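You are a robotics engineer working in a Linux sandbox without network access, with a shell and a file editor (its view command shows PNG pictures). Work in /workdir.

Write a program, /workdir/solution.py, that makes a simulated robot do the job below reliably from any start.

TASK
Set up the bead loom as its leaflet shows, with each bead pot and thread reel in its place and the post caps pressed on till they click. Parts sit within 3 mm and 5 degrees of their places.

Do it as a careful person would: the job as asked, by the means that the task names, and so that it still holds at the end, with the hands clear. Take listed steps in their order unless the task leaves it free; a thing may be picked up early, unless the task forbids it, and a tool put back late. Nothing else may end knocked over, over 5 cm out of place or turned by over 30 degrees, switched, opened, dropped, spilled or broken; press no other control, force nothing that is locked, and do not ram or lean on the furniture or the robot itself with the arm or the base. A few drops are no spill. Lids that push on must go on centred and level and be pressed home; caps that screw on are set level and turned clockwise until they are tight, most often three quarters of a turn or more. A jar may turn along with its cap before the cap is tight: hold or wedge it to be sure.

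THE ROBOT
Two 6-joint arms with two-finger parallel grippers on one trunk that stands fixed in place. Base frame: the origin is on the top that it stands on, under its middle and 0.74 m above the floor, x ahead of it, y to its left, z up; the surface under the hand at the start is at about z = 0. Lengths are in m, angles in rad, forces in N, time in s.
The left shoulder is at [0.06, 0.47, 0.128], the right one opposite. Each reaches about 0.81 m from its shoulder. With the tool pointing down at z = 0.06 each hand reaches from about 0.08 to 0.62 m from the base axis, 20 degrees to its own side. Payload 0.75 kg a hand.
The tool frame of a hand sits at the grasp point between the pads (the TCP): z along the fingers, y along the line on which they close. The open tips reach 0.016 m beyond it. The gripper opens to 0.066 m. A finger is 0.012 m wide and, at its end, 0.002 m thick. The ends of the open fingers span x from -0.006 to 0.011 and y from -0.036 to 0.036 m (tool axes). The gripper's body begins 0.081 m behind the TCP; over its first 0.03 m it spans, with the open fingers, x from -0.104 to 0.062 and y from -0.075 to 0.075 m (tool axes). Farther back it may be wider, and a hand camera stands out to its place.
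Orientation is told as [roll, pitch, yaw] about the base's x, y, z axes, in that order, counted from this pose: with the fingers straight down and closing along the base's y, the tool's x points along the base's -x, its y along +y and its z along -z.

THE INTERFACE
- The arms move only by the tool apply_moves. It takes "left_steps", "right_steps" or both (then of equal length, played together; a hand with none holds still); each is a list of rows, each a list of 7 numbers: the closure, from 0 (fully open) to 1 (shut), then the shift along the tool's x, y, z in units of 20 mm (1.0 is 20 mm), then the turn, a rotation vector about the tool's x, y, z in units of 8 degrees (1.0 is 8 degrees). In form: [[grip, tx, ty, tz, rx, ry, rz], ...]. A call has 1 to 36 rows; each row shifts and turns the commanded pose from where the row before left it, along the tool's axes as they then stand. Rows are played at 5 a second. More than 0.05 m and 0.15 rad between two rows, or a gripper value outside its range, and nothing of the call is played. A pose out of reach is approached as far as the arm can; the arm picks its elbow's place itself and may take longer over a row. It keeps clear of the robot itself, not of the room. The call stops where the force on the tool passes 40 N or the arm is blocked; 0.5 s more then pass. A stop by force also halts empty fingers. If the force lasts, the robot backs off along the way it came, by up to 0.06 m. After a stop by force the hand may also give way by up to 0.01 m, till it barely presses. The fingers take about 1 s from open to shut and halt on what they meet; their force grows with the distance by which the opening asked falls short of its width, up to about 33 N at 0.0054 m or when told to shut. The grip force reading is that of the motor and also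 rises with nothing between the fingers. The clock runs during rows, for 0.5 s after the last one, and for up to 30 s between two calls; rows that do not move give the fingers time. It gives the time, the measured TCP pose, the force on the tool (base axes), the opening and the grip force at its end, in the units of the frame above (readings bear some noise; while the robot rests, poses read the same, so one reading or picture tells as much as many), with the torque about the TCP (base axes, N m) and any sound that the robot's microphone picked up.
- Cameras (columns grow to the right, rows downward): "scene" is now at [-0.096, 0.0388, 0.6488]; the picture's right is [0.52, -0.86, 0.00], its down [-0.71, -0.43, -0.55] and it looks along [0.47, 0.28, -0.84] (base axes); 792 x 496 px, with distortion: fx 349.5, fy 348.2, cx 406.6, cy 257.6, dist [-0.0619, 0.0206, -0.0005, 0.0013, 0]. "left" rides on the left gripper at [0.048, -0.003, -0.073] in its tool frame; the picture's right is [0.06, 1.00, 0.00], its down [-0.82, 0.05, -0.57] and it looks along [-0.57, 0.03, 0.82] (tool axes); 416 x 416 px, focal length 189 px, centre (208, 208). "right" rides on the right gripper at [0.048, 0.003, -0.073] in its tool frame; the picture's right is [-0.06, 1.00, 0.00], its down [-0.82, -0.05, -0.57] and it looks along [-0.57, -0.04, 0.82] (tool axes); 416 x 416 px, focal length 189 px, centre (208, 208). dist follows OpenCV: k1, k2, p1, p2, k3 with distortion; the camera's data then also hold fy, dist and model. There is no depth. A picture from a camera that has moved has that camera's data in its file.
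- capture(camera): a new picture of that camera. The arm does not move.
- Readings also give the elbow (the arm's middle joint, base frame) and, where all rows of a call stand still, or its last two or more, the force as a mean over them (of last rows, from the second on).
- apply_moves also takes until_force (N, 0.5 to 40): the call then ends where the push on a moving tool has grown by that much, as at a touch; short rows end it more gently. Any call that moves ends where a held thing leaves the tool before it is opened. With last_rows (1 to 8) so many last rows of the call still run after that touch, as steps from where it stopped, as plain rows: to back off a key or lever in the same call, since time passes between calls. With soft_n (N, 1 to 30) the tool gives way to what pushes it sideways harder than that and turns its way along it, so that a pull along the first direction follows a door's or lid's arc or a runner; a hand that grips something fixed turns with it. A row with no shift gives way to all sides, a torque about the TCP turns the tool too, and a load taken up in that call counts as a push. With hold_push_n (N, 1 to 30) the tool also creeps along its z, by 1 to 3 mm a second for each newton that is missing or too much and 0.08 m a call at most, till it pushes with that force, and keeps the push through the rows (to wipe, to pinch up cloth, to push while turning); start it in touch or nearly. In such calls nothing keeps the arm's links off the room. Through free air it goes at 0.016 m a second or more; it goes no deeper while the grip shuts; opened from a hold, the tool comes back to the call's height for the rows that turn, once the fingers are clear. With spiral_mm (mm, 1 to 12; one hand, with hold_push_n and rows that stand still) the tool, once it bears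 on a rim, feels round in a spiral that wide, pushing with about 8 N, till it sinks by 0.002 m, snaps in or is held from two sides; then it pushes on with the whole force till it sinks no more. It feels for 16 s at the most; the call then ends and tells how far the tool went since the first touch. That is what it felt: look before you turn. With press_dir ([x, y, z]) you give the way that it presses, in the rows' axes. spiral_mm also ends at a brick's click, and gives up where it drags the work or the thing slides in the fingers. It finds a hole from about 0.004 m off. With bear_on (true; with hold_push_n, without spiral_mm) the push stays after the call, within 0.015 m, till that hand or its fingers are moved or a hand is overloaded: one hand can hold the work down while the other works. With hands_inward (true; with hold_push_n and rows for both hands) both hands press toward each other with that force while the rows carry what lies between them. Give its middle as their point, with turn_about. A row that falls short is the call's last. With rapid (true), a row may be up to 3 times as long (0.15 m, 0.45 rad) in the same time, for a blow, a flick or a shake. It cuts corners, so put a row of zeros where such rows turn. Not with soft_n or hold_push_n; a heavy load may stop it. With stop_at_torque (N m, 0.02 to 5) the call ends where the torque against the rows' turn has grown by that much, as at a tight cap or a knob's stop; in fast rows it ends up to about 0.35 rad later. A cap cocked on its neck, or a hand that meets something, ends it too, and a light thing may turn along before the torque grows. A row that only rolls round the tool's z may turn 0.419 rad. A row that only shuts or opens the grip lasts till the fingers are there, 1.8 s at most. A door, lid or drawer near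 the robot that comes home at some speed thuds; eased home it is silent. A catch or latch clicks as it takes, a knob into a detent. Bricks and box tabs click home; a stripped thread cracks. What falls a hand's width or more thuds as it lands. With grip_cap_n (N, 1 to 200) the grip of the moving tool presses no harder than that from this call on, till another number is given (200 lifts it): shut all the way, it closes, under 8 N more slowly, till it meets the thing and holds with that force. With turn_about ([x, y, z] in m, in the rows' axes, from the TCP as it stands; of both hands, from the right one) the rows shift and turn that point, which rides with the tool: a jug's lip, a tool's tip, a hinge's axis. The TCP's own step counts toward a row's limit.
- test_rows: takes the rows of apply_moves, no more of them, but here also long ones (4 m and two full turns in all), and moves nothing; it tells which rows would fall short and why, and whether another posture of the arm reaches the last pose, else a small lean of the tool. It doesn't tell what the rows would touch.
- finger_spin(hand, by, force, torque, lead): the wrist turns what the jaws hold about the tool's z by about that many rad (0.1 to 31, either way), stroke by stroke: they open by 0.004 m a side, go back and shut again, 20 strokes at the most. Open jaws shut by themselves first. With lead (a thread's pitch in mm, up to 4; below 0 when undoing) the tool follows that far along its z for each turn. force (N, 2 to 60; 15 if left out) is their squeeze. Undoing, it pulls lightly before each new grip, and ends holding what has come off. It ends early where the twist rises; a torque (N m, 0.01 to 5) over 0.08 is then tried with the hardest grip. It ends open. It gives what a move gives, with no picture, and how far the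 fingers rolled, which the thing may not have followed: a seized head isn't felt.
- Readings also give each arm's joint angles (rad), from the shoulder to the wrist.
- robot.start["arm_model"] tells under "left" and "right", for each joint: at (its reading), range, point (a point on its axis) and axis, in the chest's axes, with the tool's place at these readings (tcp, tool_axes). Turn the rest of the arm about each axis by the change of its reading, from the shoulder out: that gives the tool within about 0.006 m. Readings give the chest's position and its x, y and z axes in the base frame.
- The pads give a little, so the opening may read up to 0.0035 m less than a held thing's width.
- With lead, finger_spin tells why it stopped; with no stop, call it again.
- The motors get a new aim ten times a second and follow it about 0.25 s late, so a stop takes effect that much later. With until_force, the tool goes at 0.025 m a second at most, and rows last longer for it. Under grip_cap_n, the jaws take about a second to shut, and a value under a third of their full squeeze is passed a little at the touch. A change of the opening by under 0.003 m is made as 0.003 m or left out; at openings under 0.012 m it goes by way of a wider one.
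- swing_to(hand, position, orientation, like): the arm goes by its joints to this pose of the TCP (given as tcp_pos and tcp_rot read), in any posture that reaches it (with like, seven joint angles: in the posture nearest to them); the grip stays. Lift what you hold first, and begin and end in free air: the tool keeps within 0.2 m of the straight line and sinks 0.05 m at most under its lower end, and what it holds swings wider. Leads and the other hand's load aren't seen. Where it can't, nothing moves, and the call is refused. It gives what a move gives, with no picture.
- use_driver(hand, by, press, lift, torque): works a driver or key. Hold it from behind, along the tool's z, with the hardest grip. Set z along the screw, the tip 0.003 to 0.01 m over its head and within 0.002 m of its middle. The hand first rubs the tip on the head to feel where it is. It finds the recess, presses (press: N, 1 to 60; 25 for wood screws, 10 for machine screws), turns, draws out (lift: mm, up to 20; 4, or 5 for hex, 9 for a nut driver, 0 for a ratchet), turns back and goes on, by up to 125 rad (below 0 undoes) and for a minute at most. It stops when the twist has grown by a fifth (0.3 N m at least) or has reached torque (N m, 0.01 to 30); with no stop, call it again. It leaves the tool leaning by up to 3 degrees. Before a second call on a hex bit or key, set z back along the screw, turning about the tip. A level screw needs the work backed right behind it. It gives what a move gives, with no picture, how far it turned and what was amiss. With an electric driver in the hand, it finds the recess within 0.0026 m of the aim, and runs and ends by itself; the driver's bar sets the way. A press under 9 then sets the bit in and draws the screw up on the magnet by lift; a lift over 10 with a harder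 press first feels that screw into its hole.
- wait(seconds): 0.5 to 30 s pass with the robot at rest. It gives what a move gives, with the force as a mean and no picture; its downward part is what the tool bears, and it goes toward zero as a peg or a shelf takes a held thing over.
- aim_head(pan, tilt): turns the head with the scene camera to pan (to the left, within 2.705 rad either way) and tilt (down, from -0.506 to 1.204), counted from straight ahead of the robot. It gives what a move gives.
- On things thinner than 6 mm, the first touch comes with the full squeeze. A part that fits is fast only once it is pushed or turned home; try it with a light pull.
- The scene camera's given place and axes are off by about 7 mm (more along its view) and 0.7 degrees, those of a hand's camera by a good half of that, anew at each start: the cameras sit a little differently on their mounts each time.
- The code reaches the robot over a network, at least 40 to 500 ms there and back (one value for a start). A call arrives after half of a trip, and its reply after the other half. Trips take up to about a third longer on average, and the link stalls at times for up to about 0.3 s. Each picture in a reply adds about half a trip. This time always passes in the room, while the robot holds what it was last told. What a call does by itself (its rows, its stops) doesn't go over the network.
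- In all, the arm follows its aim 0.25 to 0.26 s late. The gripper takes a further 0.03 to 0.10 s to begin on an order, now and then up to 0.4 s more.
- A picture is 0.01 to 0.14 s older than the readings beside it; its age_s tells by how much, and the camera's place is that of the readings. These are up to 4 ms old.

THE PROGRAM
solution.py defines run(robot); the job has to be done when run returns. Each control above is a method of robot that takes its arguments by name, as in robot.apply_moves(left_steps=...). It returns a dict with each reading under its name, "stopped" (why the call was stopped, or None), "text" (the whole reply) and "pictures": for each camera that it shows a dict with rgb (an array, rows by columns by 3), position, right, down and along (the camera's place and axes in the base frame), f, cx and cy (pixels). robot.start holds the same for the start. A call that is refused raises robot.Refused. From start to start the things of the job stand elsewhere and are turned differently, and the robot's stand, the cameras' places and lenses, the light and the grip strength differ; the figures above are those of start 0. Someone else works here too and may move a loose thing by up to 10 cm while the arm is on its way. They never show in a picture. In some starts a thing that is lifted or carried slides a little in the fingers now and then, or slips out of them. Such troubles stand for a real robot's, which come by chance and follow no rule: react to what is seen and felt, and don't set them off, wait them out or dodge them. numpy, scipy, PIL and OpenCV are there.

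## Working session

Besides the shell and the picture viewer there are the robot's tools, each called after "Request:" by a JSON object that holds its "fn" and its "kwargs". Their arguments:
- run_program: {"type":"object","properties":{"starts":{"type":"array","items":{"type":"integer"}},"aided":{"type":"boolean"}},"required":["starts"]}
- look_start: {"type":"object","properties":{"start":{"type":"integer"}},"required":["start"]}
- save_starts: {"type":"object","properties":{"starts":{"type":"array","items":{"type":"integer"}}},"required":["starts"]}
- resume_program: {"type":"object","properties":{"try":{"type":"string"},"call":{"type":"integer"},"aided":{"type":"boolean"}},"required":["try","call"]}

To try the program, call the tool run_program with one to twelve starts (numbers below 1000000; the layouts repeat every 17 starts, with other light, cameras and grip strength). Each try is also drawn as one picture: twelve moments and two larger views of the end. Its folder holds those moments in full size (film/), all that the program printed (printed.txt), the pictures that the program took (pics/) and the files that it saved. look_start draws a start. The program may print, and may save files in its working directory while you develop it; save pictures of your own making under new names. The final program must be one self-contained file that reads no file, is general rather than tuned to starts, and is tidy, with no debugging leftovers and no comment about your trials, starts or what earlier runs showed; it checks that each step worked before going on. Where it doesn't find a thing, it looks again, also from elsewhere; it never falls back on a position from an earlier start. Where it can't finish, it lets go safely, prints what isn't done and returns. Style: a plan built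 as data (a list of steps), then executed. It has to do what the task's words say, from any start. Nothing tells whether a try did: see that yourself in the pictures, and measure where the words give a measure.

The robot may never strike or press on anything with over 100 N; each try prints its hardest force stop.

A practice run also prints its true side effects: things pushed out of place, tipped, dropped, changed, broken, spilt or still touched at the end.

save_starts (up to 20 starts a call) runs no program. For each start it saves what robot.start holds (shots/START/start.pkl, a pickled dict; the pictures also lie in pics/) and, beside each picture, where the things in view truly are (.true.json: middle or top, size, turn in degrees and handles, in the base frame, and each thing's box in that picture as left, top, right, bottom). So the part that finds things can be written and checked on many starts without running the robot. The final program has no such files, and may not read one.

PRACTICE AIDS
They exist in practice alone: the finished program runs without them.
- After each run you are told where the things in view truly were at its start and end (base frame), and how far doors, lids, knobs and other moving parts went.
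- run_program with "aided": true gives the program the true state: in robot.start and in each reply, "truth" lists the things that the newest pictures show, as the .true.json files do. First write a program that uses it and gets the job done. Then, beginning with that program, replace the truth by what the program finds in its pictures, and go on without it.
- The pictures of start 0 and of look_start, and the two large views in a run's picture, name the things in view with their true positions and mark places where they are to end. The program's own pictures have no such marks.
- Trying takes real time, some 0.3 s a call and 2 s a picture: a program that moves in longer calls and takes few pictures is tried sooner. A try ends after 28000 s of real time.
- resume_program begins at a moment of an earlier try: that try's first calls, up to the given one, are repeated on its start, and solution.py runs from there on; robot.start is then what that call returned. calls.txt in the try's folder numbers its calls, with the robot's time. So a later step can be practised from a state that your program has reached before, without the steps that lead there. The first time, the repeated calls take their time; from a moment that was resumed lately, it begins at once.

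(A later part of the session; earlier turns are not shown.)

```bash
cd /workdir; cat src/g_bench.py src/h_moves.py
```

```text
# ---------------------------------------------------------------- the table as a whole

HEAD_VIEWS = [(0.25, 1.1), (-0.3, 1.15), (0.7, 1.1)]       # pan and tilt
LEAST_SUPPORT = 0.43        # the share of the loom's outline that a view has to bear out


@dataclass(eq=False)
class Step:
    """Puts a part in its place: its middle, in mm from the middle of the board's top. It goes in by `depth` mm."""
    part: str
    place: tuple
    depth: float
    clicks: bool = False

    @property
    def kind(self):
        return KINDS[self.part]

    def __str__(self):
        return f"{self.part} at {self.place[0]}, {self.place[1]} mm"


def overlap(body, other, gap=0.0):
    """Whether two things' footprints come closer than the gap."""
    outlines = [cv2.convexHull(np.float32(np.vstack([carry(thing.pose, solid.corners) for solid in thing.solids])[:, :2] / MM))[:, 0]
                for thing in (body, other)]
    if length(body.at[:2] - other.at[:2]) > length(body.kind.half) + length(other.kind.half) + gap:
        return False
    sides = np.vstack([np.roll(outline, 1, 0) - outline for outline in outlines])
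    mine, theirs = (outline @ unit(sides[:, ::-1] * [1, -1]).T for outline in outlines)
    return np.maximum(mine.min(0) - theirs.max(0), theirs.min(0) - mine.max(0)).max() * MM < gap


class Bench:
    """What is known of the loom, the parts on it, the loose parts and the other things on the table."""

    def __init__(self, robot, plan):
        self.robot, self.plan, self.calibration = robot, plan, Calibration()
        self.arms = [Arm(robot, side, self.calibration) for side in SIDES]
        self.done, self.loose, self.leaflets, self.clutter, self.doubted = [], [], [], [], []
        self.head, self.loom_found, self.load = None, False, None

    def goal(self, step):
        return self.calibration.loom_pose() @ frame(None, (step.place + BOARD_TOP * UP) * MM)

    def assembly(self, ahead=()):
        """The loom with the parts that are on it, and those of the steps `ahead`."""
        steps = dict.fromkeys([*self.done, *ahead])
        return [Body(LOOM, self.calibration.loom_pose())] + [Body(step.kind, self.goal(step)) for step in steps]

    def things(self, *without, ahead=()):
        loom = self.assembly(ahead) if self.loom_found else []
        return loom + self.leaflets + [part for part in self.loose if part not in without]

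    def obstacles(self, *without, ahead=()):
        blocks = [block for thing in self.things(*without, ahead=ahead) for block in Block.around(thing)]
        return Obstacles(fixed_blocks(self.arms) + self.clutter + blocks)

    def is_free(self, body, without=None, gap=-0.004):
        return not any(overlap(body, thing, gap) for thing in self.things(without))

    def has_room_for_loom(self):
        """Whether the loom, where it is taken to be, is clear of everything but the loose parts."""
        loom = self.assembly()[0]
        board = carry(loom.pose, np.mgrid[-1:1:21j, -1:1:9j, 0:1].reshape(3, -1).T * LOOM.half)
        blocks = fixed_blocks(self.arms) + self.clutter + [block for leaflet in self.leaflets for block in Block.around(leaflet)]
        return Obstacles(blocks).gaps(board).min() > -0.005

    def learn_loom(self, view, camera, others=()):
        """Fits the loom and the parts on it to a view; `camera` tells the view's pose under the calibration."""
        calibration, before = self.calibration, self.calibration.belief
        fits = [(LEAST_SUPPORT, before)]
        for slack in (0, 0.003, 0.008):
            calibration.belief = before
            calibration.loosen("loom", [slack, slack, 5 * slack])
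            support = calibration.learn(view, self.assembly(), [*self.loose, *others], lambda: (camera(), calibration.loom_pose()))
            fits.append((support - 8 * slack, calibration.belief))
            if support > 0.66:
                break
        self.last_support = [round(fit[0], 2) for fit in fits[1:]]  #D
        support, calibration.belief = max(fits, key=lambda fit: fit[0])
        view.pose = camera()
        return support > LEAST_SUPPORT

    # ------------------------------------------------------------ from the head

    def head_view(self, aim):
        if aim != self.head:
            self.robot.aim_head(pan=aim[0], tilt=aim[1])
            self.head = aim
        view = View(self.robot.capture(camera="scene")["pictures"]["scene"])

        def camera():
            return view.told_pose @ nudged(np.eye(4), self.calibration["scene"])
        view.pose = camera()
        mask_robot(view, self.arms)
        self.loom_found = self.loom_found and self.learn_loom(view, camera)
        if not self.loom_found:
            loom = Finder(view).find_loom()
            if loom.support > 0.4:
                self.calibration.fade("loom", 0)
                self.calibration["loom"][:] = *loom.at[:2], yaw_of(loom.pose)
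                self.loom_found = self.learn_loom(view, camera)
        return view

    def trust_in(self, sighting):
        doubts = sum(doubt.kind is sighting.kind and length(doubt.at - sighting.at) < 0.015 for doubt in self.doubted)
        return sighting.merit * 0.8 ** doubts

    def missing(self):
        """The kinds of the parts whose places are not known, one entry for each part."""
        wanted = [step.kind for step in self.plan if step not in self.done]
        for part in self.loose + [self.load] * bool(self.load):
            wanted.remove(part.kind)
        return wanted

    def admit(self, part):
        if part.kind in self.missing() and (part.askew or self.is_free(part)):
            self.loose.append(part)

    def gather(self, finder):
        """Takes the likeliest sightings of the missing parts for these parts."""
        wanted = self.missing()
        sightings = [sighting for kind in dict.fromkeys(wanted) for sighting in finder.find(kind, 2 * wanted.count(kind) + 3)]
        for sighting in sorted(sightings, key=self.trust_in, reverse=True):
            if self.trust_in(sighting) > 0.4:
                self.admit(sighting)

    def survey(self):
        """Finds the loom, the leaflets and the loose parts afresh, turning the head while any are missing."""
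        earlier, first = self.loose, None
        self.loose = [part for part in earlier if part.askew]
        for aim in HEAD_VIEWS:
            view = self.head_view(aim)
            if self.loom_found:
                finder = Finder(view, self.assembly())
                first = first or finder
                if not self.done and finder is first:
                    self.arms[0].wall = self.arms[1].wall = find_wall(finder) or self.arms[0].wall
                    log("wall %.3f" % self.arms[0].wall)  #D
                for leaflet in [] if self.leaflets else finder.find_leaflets():
                    self.leaflets += [leaflet] * self.is_free(leaflet)
                self.gather(finder)
                log_survey(self, view, self.missing())  #D
                if not self.missing():
                    break
        for part in earlier:
            if part not in self.doubted + self.loose:
                self.admit(part)
        if not self.loom_found:
            raise Setback("the loom is not in sight")
        self.clutter = unknown_blocks(first, self.things(), self.arms[0].wall)

    # ------------------------------------------------------------ from a hand

    def spot(self, arm, part, shift):
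        """Looks from the hand for a loose part that should be within about `shift` of where it was last seen."""
        view, tool = arm.look()
        if Outline(view, self.assembly()[:1], self.things()[1:]).strength.sum() > 120 and not self.learn_loom(view, lambda: tool() @ arm.mount):
            log_view("loom", view, self.assembly(), self.loose, "not seen while spotting")  #D
            raise Setback("the loom is not where it was")
        kind, finder = part.kind, Finder(view, [thing for thing in self.things(part) if thing.kind is not LEAFLET])
        swing = 0 if kind.round else min(1.5 * shift / length(kind.half), 0.8)
        guesses = [spun(part.pose, angle) for angle in ((0, np.pi / 2) if kind.shape in ("post", "cap") else (0,))]
        found = [finder.settle(finder.confirm(kind, pose, shift, swing)) for pose in guesses]
        if max(sighting.merit for sighting in found) < 0.5:
            found += [finder.settle(other) for other in finder.find(kind, 4, near=part.at, within=0.13) if self.is_free(other, part)]
        best = max(found, key=lambda sighting: sighting.merit)
        log_view("spot", view, [best], finder.known, "merit %.2f support %.2f moved %s" % (best.merit, best.support, mm(difference(best.pose, part.pose))))  #D
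        if best.merit < 0.33 or best.support < 0.5:
            self.doubted.append(part)
            raise Setback(f"the {kind.name} is not where it was")
        part.pose = best.pose

    def fit_load(self, view, tool):
        """Finds how the load sits in the fingers, which it may have slid in."""
        load, camera, pivot, others = self.load, view.pose, frame(None, GRIP_POINT), self.things()

        def fit_from(start, spread):
            def in_hand(values):
                return pivot @ nudged(np.eye(4), start + values) @ inverse(pivot) @ load.pose
            fit = locate(view, [load.body(tool)], others, lambda values: (camera, [tool @ in_hand(values)]), spread, 0.15)
            slide = length((start + fit.values) * [100, 0, 100, 0, 8, 0])
            return fit.support[0] - 0.06 * np.sqrt(slide), in_hand(fit.values)
        fits = [fit_from(np.zeros(6), [0.001, 0.0004, 0.0012, 0.006, 0.012, 0.006])]
        twists = np.arange(-3, 4) * 0.12 if load.askew else (-0.12, 0, 0.12)
        for drop, twist in itertools.product((-0.004, 0.001, 0.006), twists) if fits[0][0] < 0.8 else ():
            fits.append(fit_from(np.array([0, 0, drop, 0, twist, 0]), [0.002, 0.0004, 0.002, 0.01, 0.04, 0.01]))
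        score, best = max(fits, key=lambda fit: fit[0])
        log("held first %.2f best %.2f change %s" % (fits[0][0], score, mm(difference(best, load.pose))))  #D
        if score > 0.3:
            load.pose = best

    def shows_in_place(self, view, step):
        """Whether a view shows the step's part in its place, rather than off it or not fully in."""
        camera, goal, others = view.pose, self.goal(step), self.things()
        part = others.pop(1 + self.done.index(step))

        def fit_from(start):
            fit = locate(view, [part], others, lambda values: (camera, [nudged(goal, start + values)]), [0.002] * 3 + [0.04] * 3, 0.15)
            return fit.support[0] * (fit.seen[0] > 30) - 8 * start[2], start + fit.values
        support, off = max((fit_from(np.r_[0, 0, height, 0, 0, 0]) for height in (0, 0.005, 0.01)), key=lambda fit: fit[0])
        log_view("check", view, [Body(step.kind, nudged(goal, off))], others, "%s support %.2f off %s" % (step, support, mm(off)))  #D
        return support > 0.5 and length(off[:3]) < 0.0025 and length(off[3:]) < np.radians(4)

    def reopen(self, step):
        """Counts the step's part as loose again, lying somehow on its place."""
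        self.done.remove(step)
        self.loose.append(Body(step.kind, shifted(self.goal(step), 0.004 * UP), askew=True))


# ---------------------------------------------------------------- choosing moves

RELAY_COST = 2.5


@dataclass
class Move:
    """A part taken up and put down with one grip."""
    part: Body
    pick: Hold
    put: Hold
    rest: float = 0.0       # the cost of what is left to do where it doesn't end in the part's place

    @property
    def cost(self):
        return self.pick.cost + self.put.cost + self.rest


@dataclass
class Drag:
    """The loom slid along the table by a hold on one corner."""
    pick: Hold
    pull: np.ndarray

    def loom_after(self, loom, share):
        """The loom's x, y and yaw after a share of the pull; it trails behind the corner."""
        step, gyration = share * self.pull[:2] / 4, 0.012
        for count in range(4):
            lever = self.pick.part[:2, 3] + count * step - loom[:2]
            shift = (gyration * step + lever * (lever @ step)) / (gyration + lever @ lever)
            loom = loom + np.r_[shift, (lever[0] * shift[1] - lever[1] * shift[0]) / gyration]
        return loom

    def tool_after(self, loom, share):
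        return nudged(self.pick.tool, np.r_[share * self.pull, 0, 0, (self.loom_after(loom, share) - loom)[2]])


def cheapest(options):
    return min(options, key=lambda option: option.cost)


class Planner:
    """Chooses the hand and the grip, and what has to be done first where no grip will do."""

    def __init__(self, bench):
        self.bench, self.failed = bench, []

    def hold(self, arm, grip, poses, obstacles, rolls=ROLLS[:1]):
        return best_hold(arm, grip, poses, obstacles, rolls, [hold.tool for hold in self.failed if hold.arm is arm])

    def holds(self, kind, pose, obstacles, picking=False):
        """The best hold for each arm and grip."""
        poses = like_poses(kind, pose)
        return (self.hold(arm, grip, poses, obstacles, grip.rolls if picking else ROLLS[:1])
                for grip in Grip.all_for(kind) for arm in self.bench.arms)

    def can_pick(self, part, *without, ahead=()):
        obstacles = self.bench.obstacles(part, *without, ahead=ahead)
        return any(hold.cost < TOUCH_COST for hold in self.holds(part.kind, part.pose, obstacles, True))

    def can_put(self, step, *without):
        obstacles = self.bench.obstacles(*without, ahead=self.bench.plan[:self.bench.plan.index(step)])
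        return any(hold.cost < TOUCH_COST for hold in self.holds(step.kind, self.bench.goal(step), obstacles))

    def free_spots(self, part):
        """Spots on the table where the part could stand, the roomiest first."""
        obstacles = self.bench.obstacles(part)
        spots = np.mgrid[0.14:0.46:0.025, -0.2:0.5:0.025].reshape(2, -1).T
        room = np.array([obstacles.gaps(np.array([[x, y, 0.005], [x, y, 0.03]])).min() for x, y in spots])
        return [spots[number] for number in np.argsort(-room) if room[number] > part.kind.half[:2].min() + 0.016]

    def relay(self, best, part, picks, puts):
        """A move cheaper than `best`, if there is one, that stands the part where another grip or the other hand takes it on."""
        bench, kind = self.bench, part.kind
        picks, puts = (sorted((hold for hold in holds if hold.arm), key=lambda hold: hold.cost)[:4] for holds in (picks, puts))
        if not picks or not puts:
            return best
        now, later = bench.obstacles(part), bench.obstacles(part, ahead=bench.plan)
        choices = list(itertools.product(self.free_spots(part), [0] if kind.round else np.arange(6) * np.pi / 6))
        for count, ((x, y), yaw) in enumerate(choices):
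            if best.cost < RELAY_COST + picks[0].cost + puts[0].cost + 1 + 4 * count / len(choices):
                break
            pose = kind.standing(x, y, yaw)
            poses = like_poses(kind, pose)
            rest = RELAY_COST + min(put.cost + self.hold(put.arm, put.grip, poses, later).cost for put in puts)
            if rest + picks[0].cost < best.cost and bench.is_free(Body(kind, pose), part, 0.016):
                best = cheapest([best, *(Move(part, pick, self.hold(pick.arm, pick.grip, poses, now), rest) for pick in picks)])
        return best

    def bring(self, part, step, direct=True):
        """The move that brings a loose part to the step's place, or to where it is easier to take from."""
        obstacles = self.bench.obstacles(part)
        picks = list(self.holds(part.kind, part.pose, obstacles, True))
        puts = list(self.holds(part.kind, self.bench.goal(step), obstacles))
        best = cheapest(Move(part, pick, put if direct and not part.askew else Hold(np.inf)) for pick, put in zip(picks, puts))
        return best, picks, puts

    def step_for(self, kind):
        return next(step for step in self.bench.plan if step.kind is kind and step not in self.bench.done)

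    def set_aside(self, part):
        move, picks, puts = self.bring(part, self.step_for(part.kind), direct=False)
        return self.relay(move, part, picks, puts)

    def first_move(self, step, parts):
        """What an empty hand should do for the step: mostly, to bring one of the parts."""
        bench, goal = self.bench, self.bench.goal(step)
        options = sorted((self.bring(part, step) for part in [part for part in parts if part.askew] or parts), key=lambda option: option[0].cost)
        best = options[0][0]
        for move, picks, puts in options:
            best = self.relay(best, move.part, picks, puts)
        others = [part for part in bench.loose if part is not best.part]
        near_goal, near_part = ([part for part in others if length(part.at - spot) < 0.18] for spot in (goal[:3, 3], best.part.at))
        if not self.can_put(step, best.part):
            in_the_way = [part for part in near_goal if self.can_put(step, best.part, part)]
            drag = not in_the_way and self.drag(step)
            if drag:
                return drag
        elif best.pick.cost > TOUCH_COST:
            in_the_way = [part for part in near_part if self.can_pick(best.part, part)]
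        else:
            in_the_way = [part for part in near_goal if not self.can_pick(part, *others, best.part, ahead=[step])]
        moves = (self.set_aside(part) for part in in_the_way)
        return next((move for move in moves if max(move.pick.cost, move.put.cost) < TOUCH_COST), best)

    def next_move(self, step, arm):
        """Where the part in the hand should be put down."""
        bench, load, obstacles = self.bench, self.bench.load, self.bench.obstacles()
        direct = load.kind is step.kind and not load.askew
        goal = bench.goal(step if direct else self.step_for(load.kind))
        put = self.hold(arm, load, like_poses(load.kind, goal), obstacles) if direct else Hold(np.inf)
        move = Move(load.body(arm.pose), Hold(0, arm, load), put)
        return self.relay(move, move.part, [move.pick], self.holds(load.kind, goal, obstacles))

    def poke(self, step):
        """The hold that presses most nearly straight on a placed part."""
        poses, obstacles = turns_of(self.bench.goal(step), np.pi / 10), self.bench.obstacles()
        return cheapest(self.hold(arm, Poke(step.kind, "y", lean), poses, obstacles) for arm in self.bench.arms for lean in LEANS)

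    def drag(self, step):
        """The least drag that lets the hands get at all places that are left, if there is one."""
        bench, obstacles = self.bench, self.bench.obstacles()
        loom, drags = bench.calibration["loom"], []
        start = loom.copy()
        for post in (post for post in bench.plan if post.part == "post"):
            kind = post.kind if post in bench.done else PEG
            hold = cheapest(self.holds(kind, shifted(bench.goal(post), (kind.half - post.kind.half)[2] * UP), obstacles))
            drags += [Drag(hold, reach * about_z(angle)[:, 0]) for reach in np.arange(0.02, 0.15, 0.015)
                      for angle in np.arange(12) * np.pi / 6 if hold.cost < TOUCH_COST]

        def effort(drag):
            change = drag.loom_after(start, 1) - start
            return max(length(change[:2]) / 0.05, abs(change[2]) / 0.52) + drag.pick.cost / 30

        def will_do(drag):
            loom[:] = drag.loom_after(start, 0.85)
            return (drag.pick.arm.margin(drag.tool_after(start, 1)) > 0 and bench.has_room_for_loom()
                    and all(self.can_put(other, *bench.loose) for other in [step, *bench.plan] if other not in bench.done))
        best = next(filter(will_do, sorted(drags, key=effort)), None)
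        loom[:] = start
        return best


def path_through(arm, stations):
    """Tool poses a row apart that lead by the joints from station to station, never lower than the straight way."""
    chain, poses = arm.chain, []
    for start, end in zip(stations, stations[1:]):
        first, last = chain.angles(start), chain.angles(end)
        count = int(np.ceil(max(length(end[:3, 3] - start[:3, 3]) / 0.035, length(last - first) / 0.125, 1)))
        for share in np.arange(1, count + 1) / count:
            pose = chain.pose(first + share * (last - first))
            pose = shifted(pose, max(start[2, 3] + share * (end[2, 3] - start[2, 3]) - pose[2, 3], 0) * UP)
            outward = about_z(chain.angles(pose)[0])[:, 0]
            pushed = (shifted(pose, out * outward) for out in np.arange(0, 0.15, 0.004))
            poses.append(next((pose for pose in pushed if chain.leftmost(chain.angles(pose)) < arm.wall), pose))
    return poses


def clear_path(arm, goal, obstacles, load=None):
    """A path to the goal that keeps the hand and its load clear of things."""
    chain, start = arm.chain, arm.target
    points = hand_points(round(arm.width / MM))[0]
    if load:
        points = np.vstack([points, *(carry(load.pose, solid.corners) for solid in load.kind.solids)])

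    def clearance(poses):
        return min(obstacles.gaps(carry(pose, points)).min() for pose in poses)

    def drawn_in(pose, share):
        angles = chain.angles(pose)
        return chain.pose(angles + share * (np.r_[angles[0], -0.2, 1.7, 0, 1.6, angles[5]] - angles))
    enough, best = min(0.025, 0.9 * clearance([start, goal])), (-np.inf, None)
    for share in (0, 0.3, 0.6, 1):
        path = path_through(arm, [start, drawn_in(start, share), drawn_in(goal, share), goal] if share else [start, goal])
        best = max(best, (clearance(path), path), key=lambda option: option[0])
        if best[0] >= enough:
            break
    return best[1]


def viewpoints(arm, spots, heights, obstacles, most):
    """Tool poses from which the hand's camera looks at one of the spots, in postures that differ as much as may be."""
    poses, taken = [], []
    for spot, height, yaw, lean in itertools.product(spots, heights, np.arange(-3, 3.1, 0.5), (-0.6, -0.3, 0, 0.3)):
        rotation = about_z(yaw) @ about_y(lean) @ TOOL_DOWN
        sight = rotation @ unit(np.array([-0.35, 0, 1]))
        pose = frame(rotation, spot + sight * (height - spot[2]) / sight[2])
        if arm.margin(pose) > 0.12 and abs(arm.chain.angles(pose)[5]) < 1.8 and obstacles.crowding(pose, WIDEST) == 0:
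            poses.append(pose)
    angles = np.reshape([arm.chain.angles(pose) for pose in poses], (-1, 6)) * [2, 2, 2, 1, 1, 0.5]
    while len(taken) < min(most, len(poses)):
        apart = np.linalg.norm(angles[:, None] - (angles[taken] if taken else angles.mean(0)), axis=2).min(1)
        taken.append(apart.argmax() if taken else apart.argmin())
    return [poses[number] for number in taken]
```

```bash
cd /workdir; cat src/f_room.py; cat dev/hooks.py
```

```text
# ---------------------------------------------------------------- what stands in the way

CARRY_HEIGHT = 0.125
TOUCH_COST = 30.0       # of a hold in which the hand would touch something


@functools.lru_cache(maxsize=None)
def hand_points(opening_mm):
    """Points on the gripper in the tool frame, and the extra room that each should be given."""
    points = []
    for side, finger in zip(BOTH, fingers(opening_mm * MM)):
        corners = finger.corners.reshape(2, 4, 3)
        rim = np.concatenate([corners, (corners + np.roll(corners, 1, 1)) / 2], 1)
        points += [rim[0] * share + rim[1] * (1 - share) for share in np.linspace(0, 1, 8)]
        points.append(np.array([(x, side * (opening_mm / 2 + y), -55) for x in (-25, 0, 29) for y in (6, 22, 40)]) * MM)
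    count = sum(map(len, points))
    points.append(np.array([(x, y, -81) for x in np.linspace(-104, 62, 11) for y in np.linspace(-75, 75, 11)]) * MM)
    points.append(np.array([(x, y, z) for x, z in ((35, -70), (66, -64), (75, -85)) for y in (-22, 0, 22)]) * MM)
    points.append(np.array([(x, y, z) for x in (-104, -20, 62) for y in (-75, 0, 75) for z in (-115, -150)]) * MM)
    points = np.vstack(points)
    return points, np.where(np.arange(len(points)) < count, 0, 0.005)


@dataclass
class Block:
    """An obstacle: a box, or an upright cylinder where it is round."""
    pose: np.ndarray
    half: tuple
    round: bool = False

    @staticmethod
    def around(body):
        if body.kind is LEAFLET:
            slope = np.arctan2(*LEAFLET.half[[0, 2]])
            return [Block(body.pose @ frame(about_y(slope)) @ upright(0.02, 0), (0.02, LEAFLET.half[1], length(LEAFLET.half[[0, 2]])))]
        if len(body.solids) > 3:
            return [Block(body.pose @ frame(None, solid.middle), np.ptp(solid.corners, axis=0) / 2, bool(solid.hollows))
                    for solid in body.solids]
        return [Block(body.pose, body.kind.half, body.kind.round)]


class Obstacles:
    def __init__(self, blocks):
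        self.poses = np.array([block.pose for block in blocks])
        self.halves = np.array([block.half for block in blocks])
        self.round = np.array([block.round for block in blocks])

    def gaps(self, points, extra=0.0):
        """For each obstacle nearby, its distance from the nearest of the points; below zero where they are inside."""
        middle = points.mean(0)
        near = (np.linalg.norm(self.poses[:, :3, 3] - middle, axis=1) - np.linalg.norm(self.halves, axis=1)
                < np.linalg.norm(points - middle, axis=1).max() + 0.05)
        local = (points - self.poses[near, None, :3, 3]) @ self.poses[near, :3, :3]
        beyond, circular = np.abs(local) - self.halves[near, None], self.round[near]
        beyond[circular, :, 0] = np.linalg.norm(local[circular, :, :2], axis=2) - self.halves[near][circular, :1]
        beyond[circular, :, 1] = -1
        distance = np.linalg.norm(np.maximum(beyond, 0), axis=2) + np.minimum(beyond.max(2), 0)
        return np.r_[(distance - extra).min(1), 0.05]

    def widest_opening(self, tool, width):
        """How far the fingers can open round a part and stay as clear of other things as of the part."""
        def room(opening):
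            points, extra = hand_points(round(opening / MM))
            return min(self.gaps(carry(tool, points[extra == 0])).min(), (opening - width) / 2)
        return max(np.arange(WIDEST, width + 0.007, -0.003), key=room)

    def crowding(self, tool, opening, floor=0.0):
        """A cost that grows as the hand comes close to things, and steeply where it would touch them."""
        points, extra = hand_points(round(min(opening, WIDEST) / MM))
        points = carry(tool, points)
        if (points[:, 2] - 1.5 * extra).min() < floor + 0.0015:
            return np.inf
        gaps = self.gaps(points, extra)
        return float(2 * (np.maximum(1 - gaps / 0.014, 0) ** 2).sum() + (TOUCH_COST - 3000 * (gaps[gaps < 0.001] - 0.001)).sum())


def fixed_blocks(arms):
    """The walls, the head's pole and the arms' stands."""
    back, side = WORK_AREA[1, 0], arms[0].wall
    blocks = [Block(upright(back + 0.1, 0, 0.3), (0.1, 1, 0.3)), Block(upright(0.3, side + 0.1, 0.3), (1, 0.1, 0.3)),
              Block(upright(0, 0, 0.01), (0.05, 0.05, 0.01), True), Block(frame(about_y(-0.2)), (0.027, 0.027, 0.5), True)]
    for arm in arms:
        x, y, _ = arm.chain.shoulder
        blocks += [Block(upright(x, y, 0.043), (0.117, 0.117, 0.043), True), Block(upright(x, y, 0.09), (0.075, 0.075, 0.09), True)]
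    return blocks


def find_wall(finder):
    """The y at which the table's colour ends to the left, or None where the view doesn't show it."""
    view, lines = finder.view, np.arange(0.5, 0.8, 0.004)
    pixels = view.project(np.array([[(x, y, 0) for x in np.arange(0.18, 0.66, 0.01)] for y in lines]))
    warmth = cv2.remap(finder.tones[..., 1] + finder.tones[..., 2], np.float32(pixels), None, cv2.INTER_LINEAR)
    shown = view.shows(pixels)
    both = shown[4:] & shown[:-4]
    drops = [np.median(row[marks]) if marks.sum() > 8 else 0 for row, marks in zip(warmth[:-4] - warmth[4:], both)]
    return np.average(lines[2:-2], weights=np.greater(drops, 0.6 * max(drops))) if max(drops) > 0.08 else None


def mask_robot(view, arms):
    """Hides the robot's own links in a view from the head."""
    eye = view.pose[:3, 3]
    links = [((0, 0, 0), (0, 0, 0), 0.052), ((0, 0, 0), (-0.09, 0, 0.45), 0.028)]
    for arm in arms:
        shoulder, elbow, wrist, tool = arm.chain.joints(arm.chain.angles(arm.reading))
        foot, palm = shoulder * [1, 1, 0], tool[:3, 3] - 0.1 * tool[:3, 2]
        links += [(foot, foot, 0.105), (foot, shoulder, 0.07), (shoulder, elbow, 0.045), (elbow, wrist, 0.05),
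                  (wrist, palm, 0.05), (palm, palm, 0.11), (palm, tool[:3, 3], 0.05)]
    for start, end, radius in links:
        for middle in np.linspace(start, end, 12):
            if (middle - eye) @ view.pose[:3, 2] > radius + 0.05:
                rim = np.c_[disc(2 * radius, sides=16), np.zeros(16)]
                rim = np.vstack([rim, rim[:, [0, 2, 1]], rim[:, [2, 0, 1]]]) if middle[2] > 0 else rim
                cv2.fillConvexPoly(view.hidden, cv2.convexHull(np.int32(view.project(middle + rim))), 1)


def unknown_blocks(finder, known, wall):
    """Columns for whatever a view shows on the table besides the known things."""
    view, (low, high) = finder.view, WORK_AREA
    explained = view.hidden.copy()
    for solid, body in ((solid, body) for body in known for solid in body.solids):
        cv2.fillConvexPoly(explained, cv2.convexHull(np.int32(view.project(carry(body.pose, solid.corners)))), 1)
    strange = (finder.paint_map("table") < 0.25) & (cv2.dilate(explained, np.ones((11, 11), np.uint8)) == 0)
    strange = cv2.dilate(cv2.morphologyEx(np.uint8(strange), cv2.MORPH_OPEN, np.ones((2, 2), np.uint8)), np.ones((3, 3), np.uint8))
    spots, levels = np.mgrid[0:high[0] - 0.05:0.005, low[1]:wall - 0.04:0.005].reshape(2, -1).T, np.arange(0, 0.11, 0.005)
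    columns = view.project(np.c_[spots, np.zeros(len(spots))][:, None] + np.outer(levels, UP)).astype(np.float32)
    heights = np.concatenate([np.cumprod(cv2.remap(strange, rows, None, cv2.INTER_NEAREST), 1).sum(1) * 0.005
                              for rows in np.array_split(columns, 4)])
    tallest = {}
    for spot, height in zip(spots[heights > 0.012], heights[heights > 0.012]):
        key = tuple(np.round(spot / 0.015))
        tallest[key] = max(tallest.get(key, 0), height)
    return [Block(upright(x * 0.015, y * 0.015, height / 2), (0.006, 0.006, height / 2)) for (x, y), height in tallest.items()]


# ---------------------------------------------------------------- choosing grips

GRIP_POINT = np.array([0.0025, 0, 0.009])       # where the fingers bear on what they hold, in the tool frame
FINGERTIP = np.array([0.0028, 0, 0.0157])
# For each shape: its width along each axis that the fingers may close along, and the spots where they may bear, the best first,
# as offsets from its middle across that axis and upward; all in mm.
GRIPS = {
    "pot": ({"y": 36}, [(0, 7)]),
    "reel": ({"y": 29}, [(0, 2)]),
    "comb": ({"x": 21.5}, [(0, 7), (-36, 7), (36, 7)]),
    "post": ({"y": 21.5, "x": 25.6}, [(0, 5), (-7, 5), (7, 5)]),
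    "roller": ({"x": 20}, [(0, -0.8), (0, 3)]),
    "cap": ({"y": 29.5, "x": 33.5}, [(0, 2.5)]),
    "peg": ({"y": 11, "x": 11}, [(0, 3.5)]),
}
CLOSING = {"y": np.eye(3), "x": about_z(np.pi / 2)}
LEANS = np.radians([0, 12, -12, 24, -24, 36, -36, 48, -48])
ROLLS = (0.0, 0.22, -0.22, 0.44, -0.44, 0.66, -0.66)


@dataclass
class Grip:
    kind: Kind
    axis: str
    lean: float         # about the closing axis
    spot: int = 0

    @staticmethod
    def all_for(kind):
        widths, spots = GRIPS[kind.shape]
        return [Grip(kind, *choice) for choice in itertools.product(widths, LEANS, range(len(spots)))]

    @property
    def width(self):
        return GRIPS[self.kind.shape][0][self.axis] * MM

    @property
    def place(self):
        across, height = GRIPS[self.kind.shape][1][self.spot]
        return np.array([across, 0, height]) * MM

    @property
    def depth(self):
        """How far the part reaches in between the fingers."""
        return self.kind.half[2] - self.place[2] + (FINGERTIP - GRIP_POINT)[2]

    @property
    def rolls(self):
        """The hand may take a part rolled towards one finger if the part is tall enough to swing into line."""
        return ROLLS if self.depth > 1.2 * self.width else ROLLS[:1]

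    def span(self, roll=0.0):
        """The opening that the part takes up."""
        return self.width * np.cos(roll) + self.depth * np.sin(abs(roll))

    def tool(self, roll=0.0):
        """The tool's pose in the part's frame."""
        rotation, pivot = about_y(self.lean) @ TOOL_DOWN, self.kind.half[2] - self.depth / 2
        straight = frame(rotation, self.place - pivot * UP - rotation @ GRIP_POINT)
        return frame(CLOSING[self.axis] @ turn([roll, 0, 0]), pivot * UP) @ straight


@dataclass
class Load(Grip):
    """The grip on a part that is in the hand, with the part's pose in the tool frame as it was last seen."""
    pose: np.ndarray = None
    askew: bool = False

    def tool(self, roll=0.0):
        return inverse(self.pose)

    def body(self, tool):
        return Body(self.kind, tool @ self.pose)


class Poke(Grip):
    """The shut fingers with their lowest point on the middle of the part's top."""
    width = 0.0

    def tool(self, roll=0.0):
        rotation = about_y(self.lean) @ TOOL_DOWN
        lowest = FINGERTIP - [0.0045 * np.sign(self.lean), 0, 0]
        return frame(rotation, self.kind.half[2] * UP - rotation @ lowest)


@dataclass
class Hold:
    """One way to have a part in the hand at some pose."""
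    cost: float
    arm: Arm = None
    grip: Grip = None
    part: np.ndarray = None         # the part's pose, turned into the one of its like poses that the grip refers to
    roll: float = 0.0

    @property
    def tool(self):
        return self.part @ self.grip.tool(self.roll)


def like_poses(kind, pose):
    """The poses in which the part fills the same space the same way up."""
    if kind.shape == "roller":
        level = upright(*pose[:3, 3], np.arctan2(-pose[0, 1], pose[1, 1]))
        return [level @ frame(about_z(yaw) @ about_y(roll)) for yaw in (0, np.pi) for roll in np.linspace(-0.6, 0.6, 9)]
    return turns_of(pose, np.pi / 10 if kind.round else kind.period)


def turns_of(pose, step):
    return [pose @ frame(about_z(yaw)) for yaw in np.arange(0, 2 * np.pi - 0.01, step)]


def lift_of(body):
    """The way up from where a part is to where it is carried."""
    return max(CARRY_HEIGHT - body.at[2] + body.rise, 0.04) * UP


def backed(tool, height=CARRY_HEIGHT + 0.016):
    """The tool's pose drawn back along the fingers till it is at the height."""
    return shifted(tool, tool[:3, 2] * max(height - tool[2, 3], 0) / tool[2, 2])


def best_hold(arm, grip, poses, obstacles, rolls=ROLLS[:1], failed=()):
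    """The cheapest way for the arm to have the grip on a part at one of the poses; it shuns tool poses that have failed."""
    holds = []
    for roll in rolls:
        local = grip.tool(roll)
        for pose in poses:
            tool = pose @ local
            margin = arm.margin(tool)
            if margin > 0 and tool[2, 2] < -0.4:
                margin = min(margin, arm.margin(shifted(tool, lift_of(Body(grip.kind, pose)))), arm.margin(backed(tool)))
                cost = (1.2 * max(1 - margin / 0.25, 0) ** 2 + np.abs(arm.chain.angles(tool)) @ [0, 0, 0, 0.6, 0, 0.08]
                        + 2 * np.arccos(min(-tool[2, 2], 1)) ** 2 + (2 + 10 * abs(roll)) * (roll != 0) + 1.5 * (grip.spot > 0)
                        + sum(2.0 for other in failed if length(difference(tool, other) * [15, 15, 15, 1, 1, 1]) < 0.4))
                if margin > 0:
                    holds.append(Hold(cost, arm, grip, pose, roll))
    best = Hold(np.inf)
    for hold in sorted(holds, key=lambda hold: hold.cost):
        if hold.cost < best.cost:
            floor = min(hold.part[2, 3] - Body(grip.kind, hold.part).rise, 0)
            hold.cost += obstacles.crowding(hold.tool, grip.span(hold.roll) + 0.012, floor)
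            best = min(best, hold, key=lambda hold: hold.cost)
    return best
# development logging; exec'd at the top of the dev build
import os, pickle, time as _time
_LOG={'file':None,'n':0,'robot':None,'job':None,'calls':[], 'truth':None}
def mm(v):
    v=np.asarray(v,float); return '['+' '.join('%.1f'%(x*1000) for x in v[:3])+(' | '+' '.join('%.1f'%np.degrees(x) for x in v[3:]) if len(v)>3 else '')+']'
def log(*a):
    if _LOG['robot'] is None: return
    if _LOG['file'] is None: _LOG['file']=open('log.txt','w')
    r=_LOG['robot']; print('%4d c%d'%(r.clock,r.count),*a,file=_LOG['file'],flush=True)
class Logged:
    def __init__(s,robot):
        s._r=robot; s.start=robot.start; s.Refused=robot.Refused; s.clock=0; s.count=0; _LOG['robot']=s; s.dump=open('calls.pkl','wb')
        pickle.dump({k:v for k,v in robot.start.items() if k!='pictures'},s.dump)
    def __getattr__(s,name):
        def call(**k):
            s.count+=1
            r=getattr(s._r,name)(**k); s.clock=r.get('clock',s.clock)
            _LOG['now']=r.get('truth')
            if name=='capture': _LOG['truth']=r.get('truth')
            job=_LOG['job']
            pickle.dump((name,k,{a:b for a,b in r.items() if a not in('pictures',)},[a.aim.copy() for a in job.bench.arms] if job else None),s.dump); s.dump.flush()
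            odd={a:b for a,b in r.items() if a=='heard' or 'reach' in a or 'leant' in a}
            if odd or r.get('stopped') and 'as was asked' not in r['stopped']: log('!!',name,(r.get('stopped') or '')[:110],odd)
            return r
        return call
def watch(job): _LOG['job']=job
def _overlay(view,bodies,others,zoom):
    im=view.rgb.copy(); edge=cv2.morphologyEx(view.hidden,cv2.MORPH_GRADIENT,np.ones((2,2),np.uint8))>0; im[edge]=(0,0,255)
    im=cv2.resize(im,None,fx=zoom,fy=zoom,interpolation=cv2.INTER_CUBIC)
    o=Outline(view,bodies,others,3.0)
    if len(o.points):
        px=o.pixels(view.pose,[b.pose for b in bodies]); off,q=o.match(px,2)
        for p,f,k in zip(px,off,q):
            cv2.circle(im,tuple(np.rint(((p+0.5)*zoom-0.5)*4).astype(int).tolist()),3,(0,255,0) if k>0.3 and abs(f)<1 else (255,0,255),-1,cv2.LINE_AA,2)
    return im
def _truth_error(b):
    T=[t for t in _LOG['truth'] or [] if b.kind.shape in t['name'] and ('cap' in t['name'])==(b.kind.shape=='cap')]
    if not T: return ''
    t=min(T,key=lambda t:length(np.array(t['centre'])[:2]-b.at[:2])); d=b.at-np.array(t['centre'])
    if b.kind is LOOM: d[2]=0
    return '%s err %s %.1f'%(b.kind.name,mm(d),0 if b.kind.round else np.degrees(wrapped(yaw_of(b.pose)-np.radians(t['yaw']),np.pi)))
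def _save(tag,view,bodies,others,im):
    os.makedirs('v',exist_ok=True); _LOG['n']+=1; name='%03d_%s'%(_LOG['n'],tag)
    cv2.imwrite('v/%s.jpg'%name,im[:,:,::-1],[cv2.IMWRITE_JPEG_QUALITY,85])
    job=_LOG['job']
    pickle.dump(dict(png=cv2.imencode('.png',view.rgb)[1],hidden=cv2.imencode('.png',view.hidden)[1],pose=view.pose,told=view.told_pose,focal=view.focal,centre=view.centre,dist=view.dist,
        bodies=[(b.kind.name,b.pose) for b in bodies],others=[(b.kind.name,b.pose) for b in others],truth=_LOG['truth'],state=job.bench.calibration.state.copy(),
        tool=job.active.pose if job.active else None,width=job.active.width if job.active else None),open('v/%s.pkl'%name,'wb'))
    return name
def log_view(tag,view,bodies,others,text):
    if _LOG['robot'] is None: return
    name=_save(tag,view,bodies,others,_overlay(view,bodies,others,1.5))
    log(name,text,'; '.join(_truth_error(b) for b in bodies[:1]+[b for b in bodies[1:2] if b.kind is LOOM]))
def log_survey(bench,view,wanted):
    if _LOG['robot'] is None: return
    im=_overlay(view,bench.things(),[],1.5)
    for k in bench.clutter: cv2.line(im,*[tuple(np.int32(1.5*view.project(k.pose[:3,3]+a*k.half[2]*UP)).tolist()) for a in BOTH],(255,255,0))
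    log(_save('survey',view,bench.things(),[],im),'missing',[k.name for k in wanted],'leaflets',len(bench.leaflets),'merits',' '.join('%s:%.2f'%(p.kind.shape,getattr(p,'merit',0)) for p in bench.loose[-4:]),'cpu %.0f'%_time.process_time())
    if _LOG['truth']: log('   ','; '.join(_truth_error(b) for b in bench.things()[:1]+bench.loose[:3]))
def log_move(step,m,load=None):
    if isinstance(m,Drag): log('==',step,'DRAG',m.pick.arm.side,mm(m.pick.part[:3,3]),mm(m.pull))
    elif not m.pick.arm or not m.put.arm: log('==',step,'NO WAY',mm(m.part.at))
    elif load: log('-- put','RELAY at %s'%mm(m.put.part[:3,3]) if m.rest else 'final','cost %.1f'%m.put.cost)
    else: log('==',step,m.part.kind.name if m.part.kind is not step.kind else '','ASKEW' if m.part.askew else '','RELAY to %s'%mm(m.put.part[:3,3]) if m.rest else 'final',m.pick.arm.side,'from',mm(m.part.at),'axis',m.pick.grip.axis,'spot %d'%m.pick.grip.spot,'lean %.0f roll %.2f cost %.1f %.1f %.1f'%(np.degrees(m.pick.grip.lean),m.pick.roll,m.pick.cost,m.put.cost,m.rest),'cpu %.0f'%_time.process_time())
def truth_near(pose):
    T=[t for t in _LOG.get('now') or [] if length(np.array(t['centre'])-pose[:3,3])<0.02]
    return ' '.join('%s %s yaw %.0f z %s'%(t['name'].split()[-1],t['centre'],t['yaw'],t['foot_top_z']) for t in T)
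def log_crash():
    import traceback; log('CRASH',traceback.format_exc()); print('CRASH',traceback.format_exc().splitlines()[-1])
def log_end():
    job=_LOG['job']; log('END done',len(job.bench.done),'clicked',len(job.clicked),'cpu %.0f'%_time.process_time())

def checkpoint(job,step):
    """dev: state for resume_program"""
    if _LOG['robot'] is None: return
    b=job.bench; os.makedirs('cp',exist_ok=True)
    def body(p): return (p.kind.name,p.pose,p.askew)
    d=dict(belief=b.calibration.belief,done=[job.plan.index(s) for s in b.done],clicked=[job.plan.index(s) for s in job.clicked],loose=[body(p) for p in b.loose],leaflets=[p.pose for p in b.leaflets],
        clutter=[(k.pose,k.half) for k in b.clutter],head=b.head,active=job.active and job.active.side,load=b.load and (b.load.kind.name,b.load.axis,b.load.lean,b.load.spot,b.load.pose,b.load.askew),
        arms=[{k:getattr(a,k) for k in('aim','wish','aim_known','heading','closure','told_mount','bias','wall','sounds')} for a in b.arms],start={k:v for k,v in _LOG['robot'].start.items() if k!='pictures'})
    pickle.dump(d,open('cp/%04d.pkl'%_LOG['robot'].count,'wb'))
def restore(robot,path):
    d=pickle.load(open(path,'rb')); now=robot.start
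    pic=dict(rgb=np.zeros((4,4,3),np.uint8),f=1,cx=1,cy=1,right=[1,0,0],down=[0,1,0],along=[0,0,1],position=[0,0,0])
    robot.start=dict(d['start'],pictures=dict(left=pic,right=pic)); job=Job(robot,PLAN); b=job.bench; watch(job)
    robot.count=int(os.path.basename(path)[:4])
    b.calibration.belief=d['belief']; b.done=[PLAN[i] for i in d['done']]; job.clicked=[PLAN[i] for i in d['clicked']]
    b.loose=[Body(KINDS[k],p,a) for k,p,a in d['loose']]; b.leaflets=[Body(LEAFLET,p) for p in d['leaflets']]; b.clutter=[Block(*k) for k in d['clutter']]
    b.head=d['head']; b.loom_found=job.ready=True
    if d['load']: b.load=Load(KINDS[d['load'][0]],*d['load'][1:])
    for a,s in zip(b.arms,d['arms']):
        a.__dict__.update(s); a.reply=now
        if a.side==d['active']: job.active=a
    return job
```

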